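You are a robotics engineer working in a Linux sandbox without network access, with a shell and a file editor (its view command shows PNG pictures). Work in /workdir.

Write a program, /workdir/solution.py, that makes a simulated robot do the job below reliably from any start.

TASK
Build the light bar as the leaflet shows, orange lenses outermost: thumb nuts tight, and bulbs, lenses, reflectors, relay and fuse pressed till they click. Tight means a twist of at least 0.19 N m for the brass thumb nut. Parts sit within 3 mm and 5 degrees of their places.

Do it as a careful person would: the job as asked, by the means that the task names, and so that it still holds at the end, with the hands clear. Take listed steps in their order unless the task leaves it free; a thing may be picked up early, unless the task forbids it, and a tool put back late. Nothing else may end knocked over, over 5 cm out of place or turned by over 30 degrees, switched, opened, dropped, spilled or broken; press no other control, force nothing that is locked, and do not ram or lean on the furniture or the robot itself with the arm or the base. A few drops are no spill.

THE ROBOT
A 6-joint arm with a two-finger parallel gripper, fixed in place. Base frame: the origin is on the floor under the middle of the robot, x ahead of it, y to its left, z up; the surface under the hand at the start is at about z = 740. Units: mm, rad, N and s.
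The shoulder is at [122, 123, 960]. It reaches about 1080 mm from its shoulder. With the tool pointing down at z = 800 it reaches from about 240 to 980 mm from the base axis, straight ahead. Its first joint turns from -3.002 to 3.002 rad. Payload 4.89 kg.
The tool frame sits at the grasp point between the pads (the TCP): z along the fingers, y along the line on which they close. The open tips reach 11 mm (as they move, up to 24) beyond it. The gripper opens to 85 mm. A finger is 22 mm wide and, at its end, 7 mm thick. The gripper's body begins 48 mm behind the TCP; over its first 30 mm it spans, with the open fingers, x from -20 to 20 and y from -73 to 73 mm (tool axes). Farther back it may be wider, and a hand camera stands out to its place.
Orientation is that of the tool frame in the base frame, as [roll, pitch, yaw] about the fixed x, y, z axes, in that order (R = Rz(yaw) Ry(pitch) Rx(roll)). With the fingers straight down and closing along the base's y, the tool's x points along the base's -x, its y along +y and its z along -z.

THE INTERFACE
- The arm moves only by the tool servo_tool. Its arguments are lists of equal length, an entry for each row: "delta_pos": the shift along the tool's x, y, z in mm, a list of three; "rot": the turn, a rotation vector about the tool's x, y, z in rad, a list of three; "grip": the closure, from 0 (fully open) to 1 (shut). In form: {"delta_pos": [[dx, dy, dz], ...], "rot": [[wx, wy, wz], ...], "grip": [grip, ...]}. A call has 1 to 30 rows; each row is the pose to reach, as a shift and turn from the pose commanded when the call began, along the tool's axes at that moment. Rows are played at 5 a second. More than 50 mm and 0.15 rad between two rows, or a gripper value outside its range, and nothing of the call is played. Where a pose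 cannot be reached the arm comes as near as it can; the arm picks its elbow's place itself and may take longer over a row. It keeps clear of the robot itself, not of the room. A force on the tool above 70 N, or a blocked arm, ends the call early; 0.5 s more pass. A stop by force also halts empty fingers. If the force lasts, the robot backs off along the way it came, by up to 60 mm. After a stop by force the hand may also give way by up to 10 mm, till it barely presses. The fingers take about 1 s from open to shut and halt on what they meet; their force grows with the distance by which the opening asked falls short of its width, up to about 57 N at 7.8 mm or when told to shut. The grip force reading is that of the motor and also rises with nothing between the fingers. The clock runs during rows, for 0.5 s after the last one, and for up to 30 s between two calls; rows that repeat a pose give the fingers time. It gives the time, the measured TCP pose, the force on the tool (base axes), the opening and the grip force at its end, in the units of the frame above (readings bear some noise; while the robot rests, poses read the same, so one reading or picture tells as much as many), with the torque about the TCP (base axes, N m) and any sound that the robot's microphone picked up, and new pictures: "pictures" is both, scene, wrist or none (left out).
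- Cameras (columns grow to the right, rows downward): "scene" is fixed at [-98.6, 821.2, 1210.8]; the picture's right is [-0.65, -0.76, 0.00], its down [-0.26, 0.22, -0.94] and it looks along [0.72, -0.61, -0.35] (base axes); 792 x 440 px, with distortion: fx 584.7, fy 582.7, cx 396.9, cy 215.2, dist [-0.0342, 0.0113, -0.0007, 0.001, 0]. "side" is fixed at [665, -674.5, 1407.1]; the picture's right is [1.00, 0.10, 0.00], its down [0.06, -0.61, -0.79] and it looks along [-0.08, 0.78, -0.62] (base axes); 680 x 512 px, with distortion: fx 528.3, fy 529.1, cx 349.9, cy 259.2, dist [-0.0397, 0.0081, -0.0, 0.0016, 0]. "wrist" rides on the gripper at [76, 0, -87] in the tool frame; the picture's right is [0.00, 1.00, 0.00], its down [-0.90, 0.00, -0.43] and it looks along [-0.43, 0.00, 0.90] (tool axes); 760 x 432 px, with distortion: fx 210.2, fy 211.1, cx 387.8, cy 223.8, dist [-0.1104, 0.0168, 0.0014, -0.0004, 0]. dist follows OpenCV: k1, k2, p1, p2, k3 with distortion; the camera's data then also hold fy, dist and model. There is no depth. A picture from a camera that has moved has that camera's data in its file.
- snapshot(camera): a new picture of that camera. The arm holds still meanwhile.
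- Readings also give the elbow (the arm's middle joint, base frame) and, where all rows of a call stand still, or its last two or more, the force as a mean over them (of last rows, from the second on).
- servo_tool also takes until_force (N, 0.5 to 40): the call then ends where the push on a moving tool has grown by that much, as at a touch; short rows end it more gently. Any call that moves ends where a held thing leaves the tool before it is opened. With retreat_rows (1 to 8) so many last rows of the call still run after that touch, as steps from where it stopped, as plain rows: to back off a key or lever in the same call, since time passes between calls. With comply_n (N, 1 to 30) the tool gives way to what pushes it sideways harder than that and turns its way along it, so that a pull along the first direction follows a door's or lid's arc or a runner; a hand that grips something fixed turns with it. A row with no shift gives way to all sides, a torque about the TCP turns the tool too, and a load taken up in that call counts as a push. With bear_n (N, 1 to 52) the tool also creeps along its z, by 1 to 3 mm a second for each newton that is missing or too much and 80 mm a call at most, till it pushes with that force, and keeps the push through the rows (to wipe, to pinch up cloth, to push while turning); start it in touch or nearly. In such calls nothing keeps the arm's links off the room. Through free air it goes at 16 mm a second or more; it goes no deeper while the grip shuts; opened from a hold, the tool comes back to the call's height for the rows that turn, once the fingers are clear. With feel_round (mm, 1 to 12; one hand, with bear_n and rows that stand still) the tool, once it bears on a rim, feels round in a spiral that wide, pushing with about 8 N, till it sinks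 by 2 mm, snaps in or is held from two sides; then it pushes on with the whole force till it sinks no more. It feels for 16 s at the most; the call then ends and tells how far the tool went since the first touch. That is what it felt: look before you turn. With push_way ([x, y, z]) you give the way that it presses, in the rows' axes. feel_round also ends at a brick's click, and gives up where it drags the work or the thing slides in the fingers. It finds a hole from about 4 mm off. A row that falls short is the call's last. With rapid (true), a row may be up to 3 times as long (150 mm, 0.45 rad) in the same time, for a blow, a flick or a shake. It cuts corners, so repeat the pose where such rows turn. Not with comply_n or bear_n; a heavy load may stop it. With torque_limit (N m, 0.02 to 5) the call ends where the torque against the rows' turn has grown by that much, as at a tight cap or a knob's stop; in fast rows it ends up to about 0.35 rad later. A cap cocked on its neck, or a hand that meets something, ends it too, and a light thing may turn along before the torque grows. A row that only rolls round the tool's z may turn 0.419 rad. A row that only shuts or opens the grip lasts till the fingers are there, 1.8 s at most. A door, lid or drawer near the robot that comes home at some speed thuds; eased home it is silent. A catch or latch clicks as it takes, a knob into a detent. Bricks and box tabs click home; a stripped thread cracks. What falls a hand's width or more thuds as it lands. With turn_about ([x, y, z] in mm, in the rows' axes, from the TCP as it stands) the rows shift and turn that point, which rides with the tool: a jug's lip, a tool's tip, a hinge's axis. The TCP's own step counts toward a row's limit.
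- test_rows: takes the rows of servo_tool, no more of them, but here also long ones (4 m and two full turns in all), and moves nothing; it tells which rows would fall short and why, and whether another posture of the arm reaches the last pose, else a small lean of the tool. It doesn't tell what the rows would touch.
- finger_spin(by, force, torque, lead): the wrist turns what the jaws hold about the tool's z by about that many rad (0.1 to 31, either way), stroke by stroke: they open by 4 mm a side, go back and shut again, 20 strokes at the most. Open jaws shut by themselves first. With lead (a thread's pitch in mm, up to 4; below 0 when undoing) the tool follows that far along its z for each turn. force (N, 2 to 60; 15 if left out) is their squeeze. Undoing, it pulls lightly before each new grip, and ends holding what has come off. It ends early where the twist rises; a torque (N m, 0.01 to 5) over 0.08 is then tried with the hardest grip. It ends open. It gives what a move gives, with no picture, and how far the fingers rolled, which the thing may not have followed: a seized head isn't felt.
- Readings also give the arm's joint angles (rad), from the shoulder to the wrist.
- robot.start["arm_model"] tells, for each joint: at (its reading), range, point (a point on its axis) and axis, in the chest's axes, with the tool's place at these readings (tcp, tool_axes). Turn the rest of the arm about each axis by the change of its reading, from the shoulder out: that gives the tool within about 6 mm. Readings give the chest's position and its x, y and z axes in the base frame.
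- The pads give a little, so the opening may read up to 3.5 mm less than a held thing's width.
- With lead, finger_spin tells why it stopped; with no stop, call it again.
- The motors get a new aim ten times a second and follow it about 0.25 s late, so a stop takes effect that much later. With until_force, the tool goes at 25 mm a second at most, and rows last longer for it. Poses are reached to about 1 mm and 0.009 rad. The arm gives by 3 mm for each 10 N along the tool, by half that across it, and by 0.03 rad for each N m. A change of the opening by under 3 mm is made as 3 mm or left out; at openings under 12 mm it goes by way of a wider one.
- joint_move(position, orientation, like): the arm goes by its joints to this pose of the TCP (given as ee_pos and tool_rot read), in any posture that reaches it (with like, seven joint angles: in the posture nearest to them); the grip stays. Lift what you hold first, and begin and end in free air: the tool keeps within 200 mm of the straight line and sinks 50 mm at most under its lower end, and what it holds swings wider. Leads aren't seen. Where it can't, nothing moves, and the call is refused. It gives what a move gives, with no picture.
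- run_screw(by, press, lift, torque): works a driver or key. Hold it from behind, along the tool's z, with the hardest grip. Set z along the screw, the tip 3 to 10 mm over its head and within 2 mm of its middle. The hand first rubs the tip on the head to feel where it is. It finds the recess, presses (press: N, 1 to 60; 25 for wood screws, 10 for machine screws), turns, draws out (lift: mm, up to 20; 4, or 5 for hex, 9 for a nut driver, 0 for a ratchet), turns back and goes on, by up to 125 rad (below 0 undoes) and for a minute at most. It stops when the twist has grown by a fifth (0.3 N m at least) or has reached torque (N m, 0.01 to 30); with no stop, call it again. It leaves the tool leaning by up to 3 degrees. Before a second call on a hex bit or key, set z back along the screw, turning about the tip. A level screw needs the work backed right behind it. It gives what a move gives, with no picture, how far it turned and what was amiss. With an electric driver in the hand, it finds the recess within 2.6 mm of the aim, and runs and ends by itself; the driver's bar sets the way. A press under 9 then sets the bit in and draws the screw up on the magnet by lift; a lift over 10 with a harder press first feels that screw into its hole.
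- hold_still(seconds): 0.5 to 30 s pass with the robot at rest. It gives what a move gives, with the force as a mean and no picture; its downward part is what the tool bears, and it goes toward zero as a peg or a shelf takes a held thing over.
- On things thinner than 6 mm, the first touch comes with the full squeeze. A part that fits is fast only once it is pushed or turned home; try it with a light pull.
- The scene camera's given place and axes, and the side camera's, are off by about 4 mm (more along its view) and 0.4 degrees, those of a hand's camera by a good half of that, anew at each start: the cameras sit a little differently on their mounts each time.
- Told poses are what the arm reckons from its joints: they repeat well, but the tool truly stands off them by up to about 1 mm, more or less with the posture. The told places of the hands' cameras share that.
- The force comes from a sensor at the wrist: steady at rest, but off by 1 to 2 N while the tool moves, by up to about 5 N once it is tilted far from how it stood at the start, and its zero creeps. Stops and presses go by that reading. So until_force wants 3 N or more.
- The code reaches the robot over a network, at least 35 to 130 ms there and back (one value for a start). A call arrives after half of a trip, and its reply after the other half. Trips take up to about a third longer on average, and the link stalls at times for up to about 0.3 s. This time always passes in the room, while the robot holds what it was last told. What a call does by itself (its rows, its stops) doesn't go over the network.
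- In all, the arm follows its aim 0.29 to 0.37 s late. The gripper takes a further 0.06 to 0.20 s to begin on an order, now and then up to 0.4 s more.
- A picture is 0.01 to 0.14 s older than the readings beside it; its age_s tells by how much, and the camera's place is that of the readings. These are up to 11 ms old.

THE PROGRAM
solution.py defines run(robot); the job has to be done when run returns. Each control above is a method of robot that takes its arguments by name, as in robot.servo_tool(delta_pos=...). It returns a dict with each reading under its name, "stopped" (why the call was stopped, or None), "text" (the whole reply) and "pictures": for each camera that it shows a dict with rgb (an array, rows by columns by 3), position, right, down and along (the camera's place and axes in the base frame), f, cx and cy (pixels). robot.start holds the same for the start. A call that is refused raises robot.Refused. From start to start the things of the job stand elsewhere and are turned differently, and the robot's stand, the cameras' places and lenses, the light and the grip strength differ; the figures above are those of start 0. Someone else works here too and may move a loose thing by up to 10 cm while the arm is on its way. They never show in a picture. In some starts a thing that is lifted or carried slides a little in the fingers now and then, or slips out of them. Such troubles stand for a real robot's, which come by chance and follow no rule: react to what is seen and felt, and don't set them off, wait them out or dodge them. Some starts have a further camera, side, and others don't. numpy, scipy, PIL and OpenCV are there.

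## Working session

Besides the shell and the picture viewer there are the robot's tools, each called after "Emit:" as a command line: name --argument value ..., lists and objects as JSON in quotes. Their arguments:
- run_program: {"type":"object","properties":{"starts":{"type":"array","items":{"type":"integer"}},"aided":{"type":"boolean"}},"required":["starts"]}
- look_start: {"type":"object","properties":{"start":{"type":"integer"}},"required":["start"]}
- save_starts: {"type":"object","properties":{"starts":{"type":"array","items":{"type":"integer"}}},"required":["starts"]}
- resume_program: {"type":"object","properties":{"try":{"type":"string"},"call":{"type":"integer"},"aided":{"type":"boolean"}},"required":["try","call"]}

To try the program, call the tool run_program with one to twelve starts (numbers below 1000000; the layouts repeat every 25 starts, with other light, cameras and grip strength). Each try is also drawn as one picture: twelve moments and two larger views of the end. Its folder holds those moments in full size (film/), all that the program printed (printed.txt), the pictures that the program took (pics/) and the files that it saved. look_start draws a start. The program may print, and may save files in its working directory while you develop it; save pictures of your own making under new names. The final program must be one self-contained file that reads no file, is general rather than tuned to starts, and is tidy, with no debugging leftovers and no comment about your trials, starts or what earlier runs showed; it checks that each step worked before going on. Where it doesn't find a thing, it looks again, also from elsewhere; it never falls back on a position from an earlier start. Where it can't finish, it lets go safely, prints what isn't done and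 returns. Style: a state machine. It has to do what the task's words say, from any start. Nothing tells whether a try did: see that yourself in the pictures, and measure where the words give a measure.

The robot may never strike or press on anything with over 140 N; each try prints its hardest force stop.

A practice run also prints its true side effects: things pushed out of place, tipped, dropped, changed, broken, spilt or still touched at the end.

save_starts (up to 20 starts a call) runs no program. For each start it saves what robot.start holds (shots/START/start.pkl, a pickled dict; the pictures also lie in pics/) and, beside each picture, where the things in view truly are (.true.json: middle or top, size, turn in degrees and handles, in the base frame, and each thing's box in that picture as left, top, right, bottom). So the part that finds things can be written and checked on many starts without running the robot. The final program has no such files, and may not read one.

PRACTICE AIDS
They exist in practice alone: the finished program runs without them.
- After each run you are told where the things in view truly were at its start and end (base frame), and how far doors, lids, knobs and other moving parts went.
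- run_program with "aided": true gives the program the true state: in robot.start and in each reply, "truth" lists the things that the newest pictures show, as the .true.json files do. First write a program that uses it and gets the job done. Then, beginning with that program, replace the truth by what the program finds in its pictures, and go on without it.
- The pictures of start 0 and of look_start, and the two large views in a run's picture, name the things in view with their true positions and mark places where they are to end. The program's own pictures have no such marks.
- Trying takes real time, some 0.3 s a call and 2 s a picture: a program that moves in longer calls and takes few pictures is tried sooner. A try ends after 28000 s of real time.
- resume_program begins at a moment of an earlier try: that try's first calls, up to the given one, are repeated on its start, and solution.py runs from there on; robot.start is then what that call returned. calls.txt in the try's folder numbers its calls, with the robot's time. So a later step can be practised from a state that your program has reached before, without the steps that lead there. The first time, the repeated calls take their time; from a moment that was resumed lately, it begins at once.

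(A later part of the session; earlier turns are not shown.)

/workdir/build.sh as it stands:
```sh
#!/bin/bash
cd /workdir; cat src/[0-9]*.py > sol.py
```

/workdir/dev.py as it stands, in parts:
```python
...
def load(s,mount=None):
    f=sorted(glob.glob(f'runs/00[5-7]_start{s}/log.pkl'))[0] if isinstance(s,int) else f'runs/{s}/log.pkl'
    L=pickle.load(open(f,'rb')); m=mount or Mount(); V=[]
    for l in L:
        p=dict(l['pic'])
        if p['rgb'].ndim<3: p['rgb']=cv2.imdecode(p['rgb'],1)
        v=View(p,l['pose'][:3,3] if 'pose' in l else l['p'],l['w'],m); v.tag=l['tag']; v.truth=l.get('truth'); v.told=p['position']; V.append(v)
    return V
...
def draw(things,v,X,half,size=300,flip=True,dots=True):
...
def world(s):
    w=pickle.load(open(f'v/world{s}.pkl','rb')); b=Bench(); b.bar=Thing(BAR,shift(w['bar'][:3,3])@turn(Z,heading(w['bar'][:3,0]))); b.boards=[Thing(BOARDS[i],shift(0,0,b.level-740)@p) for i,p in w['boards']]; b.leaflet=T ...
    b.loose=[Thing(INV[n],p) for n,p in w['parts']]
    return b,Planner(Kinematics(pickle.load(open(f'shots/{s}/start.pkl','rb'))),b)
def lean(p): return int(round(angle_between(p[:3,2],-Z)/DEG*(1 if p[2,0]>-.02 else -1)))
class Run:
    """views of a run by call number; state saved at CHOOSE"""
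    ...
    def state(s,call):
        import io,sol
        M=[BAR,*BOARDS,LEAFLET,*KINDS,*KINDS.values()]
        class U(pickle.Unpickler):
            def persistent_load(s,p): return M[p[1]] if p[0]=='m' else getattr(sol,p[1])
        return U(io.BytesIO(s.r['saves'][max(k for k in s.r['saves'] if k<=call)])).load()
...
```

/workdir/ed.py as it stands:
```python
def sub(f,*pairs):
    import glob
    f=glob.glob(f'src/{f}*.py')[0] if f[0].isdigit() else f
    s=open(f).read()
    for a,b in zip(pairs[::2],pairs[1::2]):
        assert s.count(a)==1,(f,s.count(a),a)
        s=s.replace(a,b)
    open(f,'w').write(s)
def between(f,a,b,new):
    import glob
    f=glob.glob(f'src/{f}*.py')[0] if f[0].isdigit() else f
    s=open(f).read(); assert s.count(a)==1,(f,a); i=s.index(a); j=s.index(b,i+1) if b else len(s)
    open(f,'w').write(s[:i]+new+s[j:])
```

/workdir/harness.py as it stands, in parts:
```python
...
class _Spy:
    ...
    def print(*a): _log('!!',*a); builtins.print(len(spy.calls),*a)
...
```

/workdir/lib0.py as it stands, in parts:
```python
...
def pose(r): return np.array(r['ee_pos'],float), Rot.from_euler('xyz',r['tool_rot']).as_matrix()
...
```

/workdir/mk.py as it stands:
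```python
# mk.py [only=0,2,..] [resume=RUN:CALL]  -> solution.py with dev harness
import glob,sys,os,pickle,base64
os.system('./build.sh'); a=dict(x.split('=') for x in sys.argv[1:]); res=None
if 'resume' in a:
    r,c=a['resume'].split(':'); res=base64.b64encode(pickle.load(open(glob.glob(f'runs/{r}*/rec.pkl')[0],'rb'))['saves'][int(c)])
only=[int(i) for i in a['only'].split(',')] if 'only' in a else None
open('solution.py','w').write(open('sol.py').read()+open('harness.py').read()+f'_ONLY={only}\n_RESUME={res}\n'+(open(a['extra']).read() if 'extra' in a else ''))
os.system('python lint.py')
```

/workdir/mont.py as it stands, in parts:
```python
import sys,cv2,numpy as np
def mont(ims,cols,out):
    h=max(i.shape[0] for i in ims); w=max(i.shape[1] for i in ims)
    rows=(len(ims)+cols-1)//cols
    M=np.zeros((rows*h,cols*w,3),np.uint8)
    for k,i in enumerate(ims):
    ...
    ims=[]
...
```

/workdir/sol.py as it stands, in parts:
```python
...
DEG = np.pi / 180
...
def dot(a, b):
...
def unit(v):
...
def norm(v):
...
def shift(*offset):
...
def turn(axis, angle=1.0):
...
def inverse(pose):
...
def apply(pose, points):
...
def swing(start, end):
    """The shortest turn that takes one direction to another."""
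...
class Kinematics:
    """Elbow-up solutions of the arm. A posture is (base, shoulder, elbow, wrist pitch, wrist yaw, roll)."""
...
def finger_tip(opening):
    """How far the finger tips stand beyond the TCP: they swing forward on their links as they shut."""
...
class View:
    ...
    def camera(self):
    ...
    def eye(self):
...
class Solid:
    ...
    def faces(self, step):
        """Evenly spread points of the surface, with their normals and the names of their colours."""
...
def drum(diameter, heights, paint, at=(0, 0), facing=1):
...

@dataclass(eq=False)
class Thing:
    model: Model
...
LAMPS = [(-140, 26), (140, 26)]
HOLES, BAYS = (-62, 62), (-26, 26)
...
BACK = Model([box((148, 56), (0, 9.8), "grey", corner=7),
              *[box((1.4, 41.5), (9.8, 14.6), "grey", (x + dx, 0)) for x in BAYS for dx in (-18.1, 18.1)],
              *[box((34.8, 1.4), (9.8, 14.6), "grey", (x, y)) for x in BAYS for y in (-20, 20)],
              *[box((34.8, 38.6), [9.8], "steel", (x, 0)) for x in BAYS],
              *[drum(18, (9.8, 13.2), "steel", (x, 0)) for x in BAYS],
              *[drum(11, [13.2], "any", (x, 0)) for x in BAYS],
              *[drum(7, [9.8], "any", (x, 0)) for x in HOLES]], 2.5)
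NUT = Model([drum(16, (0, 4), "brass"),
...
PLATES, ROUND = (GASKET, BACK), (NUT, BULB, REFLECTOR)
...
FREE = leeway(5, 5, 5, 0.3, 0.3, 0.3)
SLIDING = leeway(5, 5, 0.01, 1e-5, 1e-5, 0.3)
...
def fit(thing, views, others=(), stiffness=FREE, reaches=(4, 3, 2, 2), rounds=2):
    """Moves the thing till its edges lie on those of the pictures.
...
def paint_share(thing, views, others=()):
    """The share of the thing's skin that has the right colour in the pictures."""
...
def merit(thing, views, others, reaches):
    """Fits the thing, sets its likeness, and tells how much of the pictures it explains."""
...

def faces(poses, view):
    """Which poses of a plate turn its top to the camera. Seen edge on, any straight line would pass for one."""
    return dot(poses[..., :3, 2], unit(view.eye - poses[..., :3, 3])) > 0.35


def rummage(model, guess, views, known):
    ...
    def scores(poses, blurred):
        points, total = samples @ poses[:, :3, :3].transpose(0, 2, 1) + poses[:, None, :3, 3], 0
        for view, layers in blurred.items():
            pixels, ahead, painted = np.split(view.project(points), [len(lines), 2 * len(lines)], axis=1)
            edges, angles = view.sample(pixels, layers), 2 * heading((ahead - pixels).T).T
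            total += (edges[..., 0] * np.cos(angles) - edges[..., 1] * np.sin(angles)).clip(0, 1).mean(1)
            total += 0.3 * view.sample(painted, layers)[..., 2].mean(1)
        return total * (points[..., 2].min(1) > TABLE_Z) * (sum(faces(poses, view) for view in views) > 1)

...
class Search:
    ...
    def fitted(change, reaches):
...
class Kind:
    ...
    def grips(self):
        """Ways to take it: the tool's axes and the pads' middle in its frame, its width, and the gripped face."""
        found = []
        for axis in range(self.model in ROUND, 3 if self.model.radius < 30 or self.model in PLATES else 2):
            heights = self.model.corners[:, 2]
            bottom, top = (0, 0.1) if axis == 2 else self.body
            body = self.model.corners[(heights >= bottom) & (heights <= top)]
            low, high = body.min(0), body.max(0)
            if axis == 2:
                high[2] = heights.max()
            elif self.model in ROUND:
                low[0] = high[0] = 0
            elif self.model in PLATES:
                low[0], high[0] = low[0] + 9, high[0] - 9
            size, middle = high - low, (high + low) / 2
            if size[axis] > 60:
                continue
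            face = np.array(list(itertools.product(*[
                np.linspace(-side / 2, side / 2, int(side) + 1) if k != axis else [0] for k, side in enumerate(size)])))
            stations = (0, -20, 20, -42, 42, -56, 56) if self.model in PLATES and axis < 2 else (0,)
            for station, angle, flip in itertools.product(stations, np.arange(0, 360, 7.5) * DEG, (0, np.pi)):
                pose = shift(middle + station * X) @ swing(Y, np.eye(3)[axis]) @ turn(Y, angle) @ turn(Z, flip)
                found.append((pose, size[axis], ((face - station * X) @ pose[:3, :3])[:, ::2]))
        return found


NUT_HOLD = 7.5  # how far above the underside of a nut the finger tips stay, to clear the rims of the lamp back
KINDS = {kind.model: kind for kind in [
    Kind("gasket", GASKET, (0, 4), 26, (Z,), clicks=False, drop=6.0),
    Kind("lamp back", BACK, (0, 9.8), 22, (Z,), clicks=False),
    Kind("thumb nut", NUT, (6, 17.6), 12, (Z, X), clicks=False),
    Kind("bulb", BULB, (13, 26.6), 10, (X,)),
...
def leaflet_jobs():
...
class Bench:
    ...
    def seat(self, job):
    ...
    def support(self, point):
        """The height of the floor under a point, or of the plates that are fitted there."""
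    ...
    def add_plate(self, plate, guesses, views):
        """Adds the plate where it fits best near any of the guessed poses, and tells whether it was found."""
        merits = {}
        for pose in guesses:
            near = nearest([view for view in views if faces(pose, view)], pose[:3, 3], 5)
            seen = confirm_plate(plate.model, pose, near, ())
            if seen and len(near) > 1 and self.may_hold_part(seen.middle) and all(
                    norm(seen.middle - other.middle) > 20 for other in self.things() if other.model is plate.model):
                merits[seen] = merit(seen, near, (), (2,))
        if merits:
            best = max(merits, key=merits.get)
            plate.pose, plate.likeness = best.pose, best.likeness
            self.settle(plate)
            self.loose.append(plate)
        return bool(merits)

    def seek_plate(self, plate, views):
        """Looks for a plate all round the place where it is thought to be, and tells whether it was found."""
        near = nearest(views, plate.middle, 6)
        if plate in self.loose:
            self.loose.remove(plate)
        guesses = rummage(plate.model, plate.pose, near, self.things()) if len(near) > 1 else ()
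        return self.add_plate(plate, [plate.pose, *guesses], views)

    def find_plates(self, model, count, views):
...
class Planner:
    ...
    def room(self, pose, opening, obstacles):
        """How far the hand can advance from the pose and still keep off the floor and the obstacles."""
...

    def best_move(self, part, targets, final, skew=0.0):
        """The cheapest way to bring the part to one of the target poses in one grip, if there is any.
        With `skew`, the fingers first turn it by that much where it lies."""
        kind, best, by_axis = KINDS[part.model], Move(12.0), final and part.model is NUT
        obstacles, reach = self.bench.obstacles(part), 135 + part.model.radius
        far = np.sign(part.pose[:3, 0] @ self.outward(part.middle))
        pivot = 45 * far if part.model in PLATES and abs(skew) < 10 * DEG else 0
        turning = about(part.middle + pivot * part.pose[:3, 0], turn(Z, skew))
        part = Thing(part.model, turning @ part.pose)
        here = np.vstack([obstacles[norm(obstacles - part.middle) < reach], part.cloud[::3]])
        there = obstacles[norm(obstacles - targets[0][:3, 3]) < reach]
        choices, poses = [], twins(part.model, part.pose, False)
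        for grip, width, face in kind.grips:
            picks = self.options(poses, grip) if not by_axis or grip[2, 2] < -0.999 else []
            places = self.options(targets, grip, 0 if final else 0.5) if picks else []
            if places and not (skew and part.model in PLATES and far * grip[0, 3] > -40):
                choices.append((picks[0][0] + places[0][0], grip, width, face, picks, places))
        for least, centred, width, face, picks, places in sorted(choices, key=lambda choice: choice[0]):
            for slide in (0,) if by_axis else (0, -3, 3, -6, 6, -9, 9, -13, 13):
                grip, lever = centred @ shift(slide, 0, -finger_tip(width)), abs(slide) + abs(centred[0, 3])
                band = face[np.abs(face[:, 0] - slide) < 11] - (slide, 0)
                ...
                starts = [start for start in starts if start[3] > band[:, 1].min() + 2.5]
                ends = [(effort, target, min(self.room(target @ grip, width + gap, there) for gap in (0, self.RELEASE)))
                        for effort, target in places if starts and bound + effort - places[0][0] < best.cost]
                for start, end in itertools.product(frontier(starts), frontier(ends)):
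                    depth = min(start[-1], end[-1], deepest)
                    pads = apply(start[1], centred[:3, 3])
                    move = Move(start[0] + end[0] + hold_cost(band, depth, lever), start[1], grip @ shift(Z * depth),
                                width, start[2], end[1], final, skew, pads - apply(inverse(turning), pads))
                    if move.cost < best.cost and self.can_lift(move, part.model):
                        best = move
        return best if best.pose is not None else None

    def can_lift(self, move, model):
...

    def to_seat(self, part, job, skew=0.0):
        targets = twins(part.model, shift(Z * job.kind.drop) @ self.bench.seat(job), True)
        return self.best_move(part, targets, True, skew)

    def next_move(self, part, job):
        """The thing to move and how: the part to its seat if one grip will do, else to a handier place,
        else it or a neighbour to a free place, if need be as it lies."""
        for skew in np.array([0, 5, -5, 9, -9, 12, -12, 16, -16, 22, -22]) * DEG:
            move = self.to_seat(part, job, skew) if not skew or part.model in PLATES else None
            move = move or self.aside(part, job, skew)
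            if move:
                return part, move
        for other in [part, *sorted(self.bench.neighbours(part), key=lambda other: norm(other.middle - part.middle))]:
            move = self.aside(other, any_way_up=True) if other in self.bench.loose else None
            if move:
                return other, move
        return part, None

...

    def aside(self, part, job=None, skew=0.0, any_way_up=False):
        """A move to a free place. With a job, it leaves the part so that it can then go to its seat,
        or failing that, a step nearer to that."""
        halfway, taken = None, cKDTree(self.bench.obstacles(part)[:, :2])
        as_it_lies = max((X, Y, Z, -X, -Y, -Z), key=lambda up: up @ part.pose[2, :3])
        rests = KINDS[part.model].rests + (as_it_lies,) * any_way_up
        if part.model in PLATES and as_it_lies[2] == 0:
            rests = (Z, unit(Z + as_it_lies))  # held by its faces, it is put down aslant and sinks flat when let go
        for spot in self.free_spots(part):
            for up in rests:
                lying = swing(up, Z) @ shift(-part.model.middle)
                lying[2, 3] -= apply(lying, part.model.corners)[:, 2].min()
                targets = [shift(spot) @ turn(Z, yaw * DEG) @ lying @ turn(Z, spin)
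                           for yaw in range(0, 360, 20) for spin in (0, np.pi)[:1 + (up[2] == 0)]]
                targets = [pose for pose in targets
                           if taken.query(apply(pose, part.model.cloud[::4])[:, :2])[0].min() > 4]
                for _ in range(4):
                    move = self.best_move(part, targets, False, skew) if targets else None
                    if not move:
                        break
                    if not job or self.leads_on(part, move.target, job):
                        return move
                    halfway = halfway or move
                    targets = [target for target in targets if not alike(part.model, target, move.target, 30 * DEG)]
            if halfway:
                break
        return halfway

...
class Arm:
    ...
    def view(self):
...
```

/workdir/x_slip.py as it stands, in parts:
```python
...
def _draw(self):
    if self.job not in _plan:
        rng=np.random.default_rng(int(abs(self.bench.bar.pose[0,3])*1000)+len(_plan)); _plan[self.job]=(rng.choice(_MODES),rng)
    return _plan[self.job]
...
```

View /workdir/v/o.png

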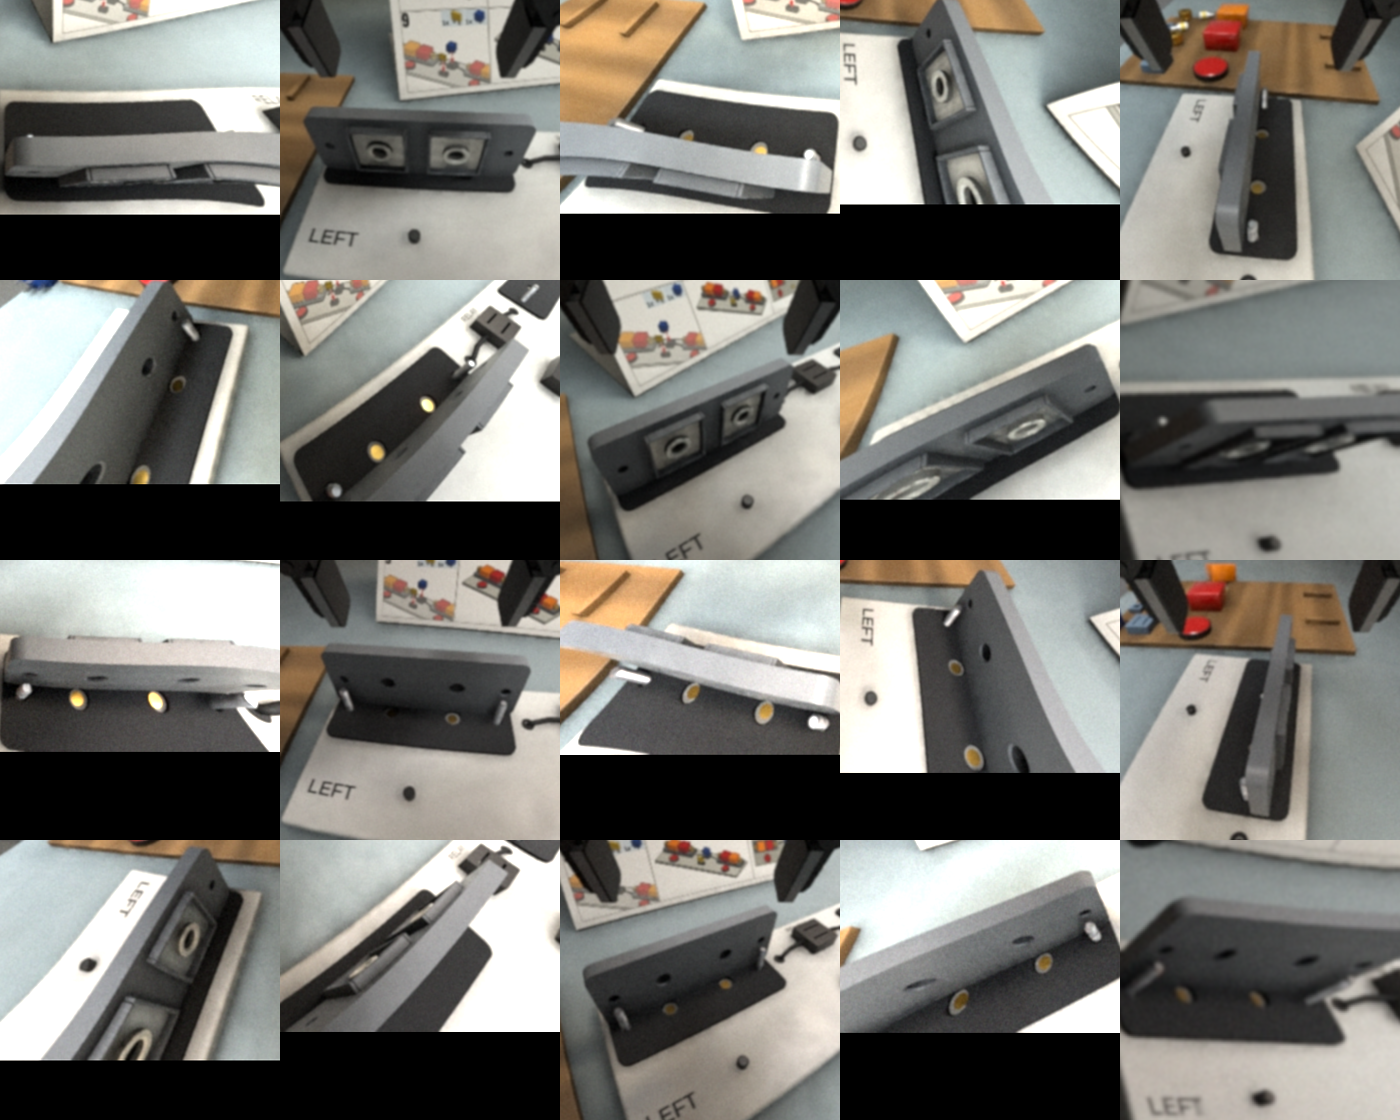

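```bash
cd /workdir && cat src/20_view.py | sed -n 1,113p; cat > t49.py <<'E'
from dev import *
ims=[]
for name,ks,sg in (('052_start177',range(159,168),1),('052_start196',range(143,152),-1)):
    r=Run(name); b=r.state(ks[0]-1)[0]; V=[r[k] for k in ks]; best=[]
    for dy in range(-16,17,4):
      for dx in (-8,0,8):
        P=b.bar.pose@shift(-140+dx,26+dy,18+28)@turn(X,sg*np.pi/2)@shift(0,0,-5)
        t=Thing(BACK,P); m=merit(t,V,(),(7,5,3,2)); best.append((m,t))
    m,t=max(best,key=lambda o:o[0]); bo,le=fit(t,V,(),FREE,(2,))
    print(name,m,t.likeness,bo/le/BACK.clearness,paint_share(t,V),apply(inverse(b.bar.pose),t.middle),t.pose[:3,2],[bool(faces(t.pose,v)) for v in V])
    print([round(paint_share(t,[v]),2) for v in V]); print([round(np.divide(*fit(Thing(BACK,t.pose),[v],(),SLIDING*1e4,(2,)))/BACK.clearness,2) for v in V])
    pickle.dump(t.pose,open(f'v/true_{name}.pkl','wb'))
    ims+=[draw([t],v,t.middle,105,280) for v in V[:5]]
mont(ims,5,'v/o.png')
E
OMP_NUM_THREADS=1 python t49.py
```

```text
# ---------------------------------------------------------------- pictures

PAINTS = {  # ranges of hue, saturation and value
    "red": [(-12, 14, 0.3, 1, 0.14, 2)],
    "orange": [(17, 32, 0.57, 1, 0.22, 2), (17, 37, 0.57, 1, 0.65, 2), (17, 44, 0.5, 1, 0.9, 2),
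               (15, 24, 0.3, 1, 0.4, 2), (15, 27, 0.2, 1, 0.72, 2)],
    "brass": [(34, 72, 0.2, 1, 0.18, 2), (31, 34, 0.65, 1, 0.18, 2)],
    "yellow": [(44, 72, 0.27, 1, 0.18, 2)],
    "green": [(130, 175, 0.22, 1, 0.1, 2)],
    "blue": [(205, 245, 0.36, 1, 0.12, 2)],
    "wood": [(21, 36, 0.16, 0.6, 0.15, 2)],
    "white": [(-30, 330, 0, 0.06, 0.35, 2), (0, 90, 0, 0.2, 0.35, 2)],
    "grey": [(-30, 330, 0, 0.12, 0.24, 2), (190, 240, 0, 0.36, 0.15, 2)],
    "steel": [(-30, 330, 0, 0.22, 0.15, 2)],
    "black": [(-30, 330, 0, 0.25, 0, 0.33), (-30, 330, 0, 1, 0, 0.15)]}
BITS = {name: 1 << k for k, name in enumerate([*PAINTS, "any", "taken"])}


def finger_tip(opening):
    """How far the finger tips stand beyond the TCP: they swing forward on their links as they shut."""
    return np.sqrt(57.5 ** 2 - (opening / 2 - 5.5) ** 2) - 33.0


class Mount:
    """The hand camera's pose in the tool frame and the colour that it gives to white, till they are calibrated."""

    STATED = frame(np.column_stack([Y, unit(np.array([-0.9, 0, -0.43])), unit(np.array([-0.43, 0, 0.9]))]),
                   (76, 0, -87))

    def __init__(self):
        self.pose, self.white = self.STATED, np.array([1.04, 1.0, 0.96])


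class View:
    """One picture of the hand camera, with the tool's pose and the fingers' opening at that moment."""

    def __init__(self, picture, position, opening, mount):
        axes = np.column_stack([picture["right"], picture["down"], picture["along"]])
        self.tool = frame(Rotation.from_matrix(axes @ Mount.STATED[:3, :3].T).as_matrix(), position)
        self.opening, self.mount = opening, mount
        self.focal = np.array([picture["f"], picture.get("fy", picture["f"])])
        self.middle = np.array([picture["cx"], picture["cy"]]) - 0.5
        self.dist = np.array(picture.get("dist", np.zeros(5)), float)
        self.rgb = cv2.GaussianBlur(np.asarray(picture["rgb"], np.float32), (0, 0), 0.6)

    @property
    def camera(self):
        return self.tool @ self.mount.pose

    @property
    def eye(self):
        return self.camera[:3, 3]

    @cached_property
    def paints(self):
        """The BITS of the paints that each pixel may show; glare may show any."""
        balanced = self.rgb / np.float32(255 * self.mount.white)
        hue, saturation, value = cv2.split(cv2.cvtColor(balanced, cv2.COLOR_RGB2HSV))
        hsv = cv2.merge([(hue + 30) % 360 - 30, saturation, value])
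        bits = (self.rgb.min(-1) > 205) * np.uint16(BITS["any"])
        for name, shades in PAINTS.items():
            for ranges in shades:
                bits |= (cv2.inRange(hsv, ranges[::2], ranges[1::2]) > 0) * np.uint16(BITS[name])
        return bits

    def ray(self, pixel):
        seen = ((np.array(pixel) - self.middle) / self.focal).reshape(1, 1, 2)
        straight = cv2.undistortPointsIter(seen, np.eye(3), self.dist, None, None, (cv2.TERM_CRITERIA_COUNT, 20, 0))
        return self.camera[:3, :3] @ unit(np.append(straight, 1))

    def project(self, points):
        local = apply(inverse(self.camera), points)
        depth = np.maximum(local[..., 2], 1 + 0.15 * (np.abs(local[..., 0]) + np.abs(local[..., 1])))
        x, y = local[..., 0] / depth, local[..., 1] / depth
        k1, k2, p1, p2, k3 = self.dist
        r2 = x * x + y * y
        radial = 1 + r2 * (k1 + r2 * (k2 + r2 * k3))
        bent = [x * radial + 2 * p1 * x * y + p2 * (r2 + 2 * x * x),
                y * radial + p1 * (r2 + 2 * y * y) + 2 * p2 * x * y]
        return np.stack(bent, axis=-1) * self.focal + self.middle

    def shows(self, points):
        """Which points lie in the usable part of the picture and aren't hidden by the gripper."""
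        local = apply(inverse(self.camera), points)
        pixel = self.project(points)
        inside = (local[..., 2] > 0.55 * norm(local[..., :2])) & np.all(
            (pixel > 5) & (pixel < np.array(self.rgb.shape[1::-1]) - 6), axis=-1)
        eye = self.mount.pose[:3, 3]
        ray = apply(inverse(self.tool), points) - eye
        half, tip = self.opening / 2, finger_tip(self.opening)
        for plane in (-12, -4, 4, 12):
            share = (plane - eye[0]) / np.minimum(ray[..., 0], -1e-6)
            out, back = np.abs(eye[1] + share * ray[..., 1]) - half, tip - eye[2] - share * ray[..., 2]
            finger = (back > -2) & (out > -2) & (out < 11 + 3 * np.maximum(back - 22, 0))
            inside &= ~((share < 1) & (finger | (back > 52)))
        return inside

    def sample(self, pixels, layer=None):
        grid = pixels.reshape(len(pixels), -1, 2).astype(np.float32)
        layer = self.rgb if layer is None else layer
        values = cv2.remap(layer, grid, None, cv2.INTER_LINEAR, borderMode=cv2.BORDER_REPLICATE)
        return values.reshape(pixels.shape[:-1] + layer.shape[2:])

    def lookup(self, points, layer):
        pixels = np.clip(self.project(points) + 0.5, 0, np.array(layer.shape[1::-1]) - 1).astype(int)
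        return layer[pixels[..., 1], pixels[..., 0]]


def nearest(views, point, count=4):
    """The views that show a point from the shortest distance."""
    return sorted((view for view in views if view.shows(point)), key=lambda view: norm(view.eye - point))[:count]


052_start177 4414.920426564906 0.7994812456026453 1.0995078795251216 0.7361817565276365 [-140.85   13.44   46.06] [-1.   -0.04  0.01] [False, True, False, True, False, False, False, True, True]
[np.float64(0.86), np.float64(0.84), np.float64(0.96), np.float64(0.84), np.float64(0.98), np.float64(0.18), np.float64(0.97), np.float64(0.73), np.float64(0.86)]
[np.float64(0.99), np.float64(1.15), np.float64(1.6), np.float64(1.18), np.float64(1.19), np.float64(1.29), np.float64(1.15), np.float64(1.14), np.float64(0.72)]
052_start196 3359.3080774530467 0.8277441905072747 1.0783773938076116 0.7665625 [-139.56   38.92   45.93] [ 1.   -0.06  0.  ] [False, False, False, False, False, True, False, False, False]
[np.float64(0.91), np.float64(0.79), np.float64(0.97), np.float64(0.84), np.float64(0.88), np.float64(0.46), np.float64(0.9), np.float64(0.68), np.float64(0.89)]
[np.float64(0.93), np.float64(1.44), np.float64(1.21), np.float64(1.2), np.float64(1.07), np.float64(1.13), np.float64(1.03), np.float64(1.29), np.float64(1.5)]
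```

View /workdir/v/o.png

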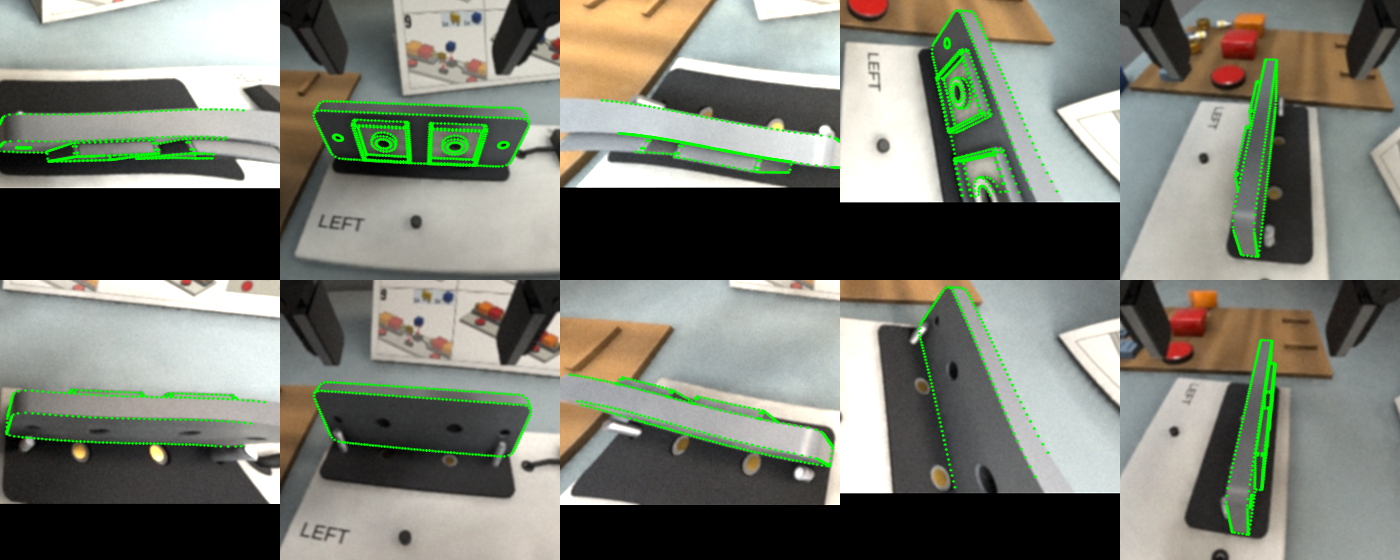

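```bash
cd /workdir && cp -r src v/src_052 && cat ed.py && cat > e8.py <<'E'
from ed import *
sub('35','''              *[drum(7, [9.8], "any", (x, 0)) for x in HOLES]], 2.5)''','''              *[drum(7, [9.8], "any", (x, 0)) for x in HOLES],
              *[drum(11, [0], "any", (x, 0), facing=-1) for x in BAYS],
              *[drum(7, [0], "any", (x, 0), facing=-1) for x in HOLES]], 2.5)''')
sub('45','''def faces(poses, view):
    """Which poses of a plate turn its top to the camera. Seen edge on, any straight line would pass for one."""
    return dot(poses[..., :3, 2], unit(view.eye - poses[..., :3, 3])) > 0.35
''','''def side_shown(poses, view):
    """Which side of a plate the camera sees: 1 for the top, -1 for the underside, and 0 where it is seen so nearly
    edge on that any straight line would pass for it."""
    cosine = dot(poses[..., :3, 2], unit(view.eye - poses[..., :3, 3]))
    return np.sign(cosine) * (np.abs(cosine) > 0.35)
''','sum(faces(poses, view) for view in views) > 1','sum(side_shown(poses, view) > 0 for view in views) > 1')
sub('60','if faces(pose, view)]','if side_shown(pose, view)]',
'''        return self.add_plate(plate, [plate.pose, *guesses], views)
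''','''        return self.add_plate(plate, [plate.pose, *guesses, *self.stood_on_edge(plate)], views)

    def stood_on_edge(self, plate):
        """The poses in which a lamp back may have come to stand along the studs that it was brought to."""
        places = [self.bar.pose @ shift(*lamp, 0) for lamp in LAMPS]
        return [shift(Z * (self.support(place[:3, 3]) - self.level + BACK.corners[:, 1].max()))
                @ place @ shift(0, side * gap, 0) @ turn(X, -side * np.pi / 2)
                for place in places if plate.model is BACK and norm(place[:3, 3] - plate.middle) < 90
                for side in (-1, 1) for gap in (-25, -18, 4, 11, 18)]
''')
E
python e8.py && ./build.sh && cat > t50.py <<'E'
from dev import *
import copy
for name,ks in (('052_start177',range(159,168)),('052_start196',range(143,152))):
    r=Run(name); true=pickle.load(open(f'v/true_{name}.pkl','rb'))
    for kk in (list(ks)[:3],list(ks)[3:],list(ks)):
        b=r.state(ks[0]-1)[0]; V=[r[k] for k in kk]
        p=min([t for t in b.loose if t.model is BACK],key=lambda t:norm(t.middle-b.bar.middle)); t0=time.time()
        ok=b.seek_plate(p,V); print(name,len(kk),ok,round(p.likeness,2),p.middle-apply(true,BACK.middle),p.pose[:3,2],true[:3,2],round(time.time()-t0))
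E
OMP_NUM_THREADS=1 python t50.py; sed -n 1,60p t46.py
```

```text
def sub(f,*pairs):
    import glob
    f=glob.glob(f'src/{f}*.py')[0] if f[0].isdigit() else f
    s=open(f).read()
    for a,b in zip(pairs[::2],pairs[1::2]):
        assert s.count(a)==1,(f,s.count(a),a)
        s=s.replace(a,b)
    open(f,'w').write(s)
def between(f,a,b,new):
    import glob
    f=glob.glob(f'src/{f}*.py')[0] if f[0].isdigit() else f
    s=open(f).read(); assert s.count(a)==1,(f,a); i=s.index(a); j=s.index(b,i+1) if b else len(s)
    open(f,'w').write(s[:i]+new+s[j:])
052_start177 3 False 1.04 [  7.37   0.5  -20.55] [0.01 0.   1.  ] [-1.   -0.04  0.01] 6
052_start177 6 True 0.66 [-0.12  0.03  0.16] [-1.   -0.04  0.  ] [-1.   -0.04  0.01] 10
052_start177 9 True 0.74 [-0.12  0.04  0.08] [-1.   -0.04  0.  ] [-1.   -0.04  0.01] 11
052_start196 3 False 0.87 [ -7.69  -1.19 -19.94] [-0.01 -0.    1.  ] [ 1.   -0.06  0.  ] 6
052_start196 6 True 0.89 [-0.03 -0.02 -0.03] [ 1.   -0.06  0.  ] [ 1.   -0.06  0.  ] 10
052_start196 9 True 0.93 [ 0.   -0.01 -0.01] [ 1.   -0.06  0.  ] [ 1.   -0.06  0.  ] 11
from dev import *
for name,calls in (('051_start186',(53,100,147)),('051_start177',(79,127))):
    r=Run(name)
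    for c in calls:
        k=max(k for k in r.r['saves'] if k<c); b,jobs=r.state(k)[:2]; job=next(j for j in jobs if not j.done); seat=b.seat(job)
        g=min([t for t in b.loose if t.model is GASKET],key=lambda t:norm(t.middle-seat[:3,3])); V=[r[j] for j in range(k+1,c+1) if j in r.files]
        s=recognise(g,V,b.neighbours(g)); 
        if s: print(name,c,'raw',apply(inverse(seat),s.pose[:3,3]),s.pose[:3,2],round(s.likeness,2),end=' '); g.pose=s.pose; b.settle(g); print('settled',apply(inverse(seat),g.pose[:3,3]),g.pose[:3,2])
        else: print(name,c,b.seek_plate(g,V),apply(inverse(seat),g.pose[:3,3]),g.pose[:3,2])
```

```bash
cd /workdir && cat > e9.py <<'E'
from ed import *
sub('60','(-25, -18, 4, 11, 18)','(-21, -14, 4, 11, 18)')
sub('55','''@dataclass(eq=False)
class Kind:''','''def grips_on(low, high, axis, stations=(0,)):
    """Ways to close the fingers along an axis of a box, at stations along its x: the tool's axes and the pads'
    middle in the part's frame, the width, and the points of the gripped face."""
    size, middle, found = np.subtract(high, low), np.add(high, low) / 2, []
    face = np.array(list(itertools.product(*[
        np.linspace(-side / 2, side / 2, int(side) + 1) if k != axis else [0] for k, side in enumerate(size)])))
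    for station, angle, flip in itertools.product(stations, np.arange(0, 360, 7.5) * DEG, (0, np.pi)):
        pose = shift(middle + station * X) @ swing(Y, np.eye(3)[axis]) @ turn(Y, angle) @ turn(Z, flip)
        found.append((pose, size[axis], ((face - station * X) @ pose[:3, :3])[:, ::2]))
    return found


@dataclass(eq=False)
class Kind:''',
'''        """Ways to take it: the tool's axes and the pads' middle in its frame, its width, and the gripped face."""
''','')
between('55','''            size, middle = high - low, (high + low) / 2
''','''NUT_HOLD =''','''            stations = (0, -20, 20, -42, 42, -56, 56) if self.model in PLATES and axis < 2 else (0,)
            found += grips_on(low, high, axis, stations) if high[axis] - low[axis] < 60 else []
        return found

    @cached_property
    def last_grips(self):
        """Also the grips that only serve to get it out of a tight place: a lamp back has the rims of its bays."""
        rims = [((x - 18.8, -20.7, 9.8), (x + 18.8, 20.7, 14.6)) for x in BAYS if self.model is BACK]
        return self.grips + [grip for low, high in rims for grip in grips_on(low, high, 0)]


''')
sub('65','def best_move(self, part, targets, final, skew=0.0):','def best_move(self, part, targets, final, skew=0.0, anyhow=False):',
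'for grip, width, face in kind.grips:','for grip, width, face in kind.last_grips if anyhow else kind.grips:',
'self.aside(other, any_way_up=True)','self.aside(other, anyhow=True)',
'skew=0.0, any_way_up=False):','skew=0.0, anyhow=False):','(as_it_lies,) * any_way_up','(as_it_lies,) * anyhow',
'self.best_move(part, targets, False, skew) if','self.best_move(part, targets, False, skew, anyhow) if',
'''                    if move.cost < best.cost and self.can_lift(move, part.model):
''','''                    if move.cost < best.cost and self.can_lift(move, part.model) and self.can_drag(move, obstacles):
''',
'''    def to_seat(self''','''    def can_drag(self, move, obstacles):
        """Whether there is room for the fingers where they come down to draw the part along."""
        tool = shift(-move.drag) @ move.pose @ move.grip
        return norm(move.drag) < 1 or self.room(tool, move.opening, obstacles) > -1

    def to_seat(self''')
E
python e9.py && ./build.sh && python lint.py; cat > t51.py <<'E'
from dev import *
for name,c in (('052_start189',164),('052_start186',209)):
    r=Run(name); st=r.state(c); b,jobs=st[:2]; b.felt=[]
    pl=Planner(Kinematics(pickle.load(open(f'shots/{int(name[-3:])%25}/start.pkl','rb'))),b); job=next(j for j in jobs if not j.done)
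    p=min([t for t in b.loose if t.model is BACK],key=lambda t:norm(t.middle-b.bar.middle)); print(apply(inverse(b.bar.pose),apply(p.pose,[[-74,28,0],[74,28,0],[-74,-28,0],[74,-28,0]])))
    t0=time.time(); q,m=pl.next_move(p,job); print(name,q is p,m and (round(m.cost,1),m.final,m.skew/DEG,m.width,m.opening,m.drag,apply(m.grip,Z*finger_tip(m.width)),lean(m.pose@m.grip),m.target[:3,3]),round(time.time()-t0))
E
OMP_NUM_THREADS=1 python t51.py; ls v/world* | head -30; grep -l "world(" t*.py
```

```text
unknown attrs set()
unused [] [] long lines 0
[[ -59.34   76.66   -0.  ]
 [-207.13   68.79   -0.  ]
 [ -62.31  132.58   -0.  ]
 [-210.11  124.71   -0.  ]]
052_start189 True (np.float64(3.8), False, 0.0, np.float64(37.599999999999994), np.float64(46.599999999999994), array([0., 0., 0.]), array([26.  , -0.17, 10.87]), -8, array([624.41, 140.58, 739.23])) 57
[[ -67.52   71.6     0.  ]
 [-215.51   70.68    0.  ]
 [ -67.87  127.6    -0.  ]
 [-215.86  126.67    0.  ]]
052_start186 True (np.float64(3.9), False, 0.0, np.float64(37.599999999999994), np.float64(46.599999999999994), array([0., 0., 0.]), array([26.  , -0.17, 10.87]), -8, array([571.07, 278.5 , 739.71])) 39
v/world0.pkl
v/world1.pkl
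v/world10.pkl
v/world11.pkl
v/world12.pkl
v/world13.pkl
v/world14.pkl
v/world15.pkl
v/world16.pkl
v/world17.pkl
v/world18.pkl
v/world19.pkl
v/world2.pkl
v/world20.pkl
v/world21.pkl
v/world22.pkl
v/world23.pkl
v/world24.pkl
v/world3.pkl
v/world4.pkl
v/world5.pkl
v/world6.pkl
v/world7.pkl
v/world8.pkl
v/world9.pkl
t7.py
```

```bash
cd /workdir && cat t7.py; nproc; cat > t52.py <<'E'
from dev import *
import sys
orig=Planner.can_drag; hits=[]
def spy(self,move,obstacles):
    ok=orig(self,move,obstacles)
    if not ok: hits.append(round(float(self.room(shift(-move.drag)@move.pose@move.grip,move.opening,obstacles)),1))
    return ok
Planner.can_drag=spy
for s in map(int,sys.argv[1:]):
    b,pl=world(s); jobs=leaflet_jobs(); out=[]
    for j in jobs:
        parts=[t for t in b.loose if t.model is j.kind.model]
        if not parts: out.append(f'{j} missing'); continue
        p=min(parts,key=lambda t:norm(t.middle-b.seat(j)[:3,3]))
        for _ in range(5):
            hits.clear(); q,m=pl.next_move(p,j)
            if not m: out.append(f'{j} NO MOVE'); break
            if m.skew or hits: out.append(f'{j}: skew {m.skew/DEG:.0f} drag {norm(m.drag):.1f} final {m.final} c{m.cost:.1f} refused {len(hits)} {hits[:3]}')
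            if m.final: break
            q.pose=m.target
        p.pose=b.seat(j); j.part=p; b.loose.remove(p); b.fitted.append(p)
    print(s,out,flush=True)
E
for g in "0 1 2 3 4 5 6" "7 8 9 10 11 12" "13 14 15 16 17 18" "19 20 21 22 23 24"; do OMP_NUM_THREADS=1 timeout 560 python t52.py $g & done; wait
```

```text
from dev import *
import os
H={}
for s in map(int,sys.argv[1:]):
    b,P=world(s); t0=time.time(); out=[]
    for job in leaflet_jobs()[:int(os.environ.get('N',20))]:
        c=sorted([t for t in b.loose if t.model is job.kind.model],key=lambda t:norm(t.middle-b.seat(job)[:3,3]))
        if not c: out.append('none'); continue
        t=c[0]; txt=job.kind.name.split()[-1][:3]
        for k in range(4):
            o,m=P.next_move(t,job)
            if not m: txt+=f' FAIL{t.middle.round()}{t.pose[:3,2]}'; break
            if not m.final or m.cost>6 or m.skew: txt+=f" {'' if m.final else 'A'}{m.cost:.1f}({lean(m.pose@m.grip)},{lean(m.target@m.grip)},{m.opening-m.width:.0f})"
            L=apply(inverse(m.grip),o.model.cloud[::3]); rows=P.low_path(m.pose@m.grip,shift(Z*(job.kind.entry+5-job.kind.drop)*m.final)@m.target@m.grip,o,L,m.width)
            if rows: H.setdefault(NAMES[o.model],[]).append(np.mean([apply(r,L)[:,2].min()-b.support(apply(r,L).mean(0)) for r in rows]))
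            else: txt+=' HIGH'
            o.pose=m.target; txt+=('*' if o is not t else '')+(f's{m.skew/DEG:.0f}' +f'{m.drag}' if m.skew else '')
            if m.final: break
        t.pose=b.seat(job); txt+='' if m and m.final else ' NOFINAL'; job.part=t; b.loose.remove(t); b.fitted.append(t)
        if len(txt)>3: out.append(txt)
    print(s,'; '.join(out),f'{time.time()-t0:.0f}s',flush=True)
print({k:(round(np.mean(v)),round(max(v))) for k,v in H.items()})
2
7 []
13 []
0 []
19 []
8 []
20 []
1 ['left gasket: skew -9 drag 13.7 final True c8.4 refused 0 []']
14 []
9 ['left gasket: skew -5 drag 8.8 final True c6.0 refused 0 []']
10 ['left gasket: skew -5 drag 8.8 final True c6.1 refused 0 []', 'right inner bulb missing']
21 []
2 []
11 []
15 []
3 []
12 []
22 ['right inner bulb: skew -12 drag 0.0 final False c5.0 refused 0 []']
4 ['left gasket: skew -12 drag 11.7 final True c7.5 refused 0 []']
23 []
16 []
17 []
5 []
24 []
18 []
6 []
```

```bash
cd /workdir && sed -i "s/_plan\[self.job\]=(rng.choice(_MODES),rng)/_plan[self.job]=(rng.choice(_MODES) if self.job.kind.model is BACK else 'none',rng)/" x_slip.py && python mk.py only=0,1,2,3 extra=x_slip.py
```

```text
unknown attrs set()
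unused [] [] long lines 0
```

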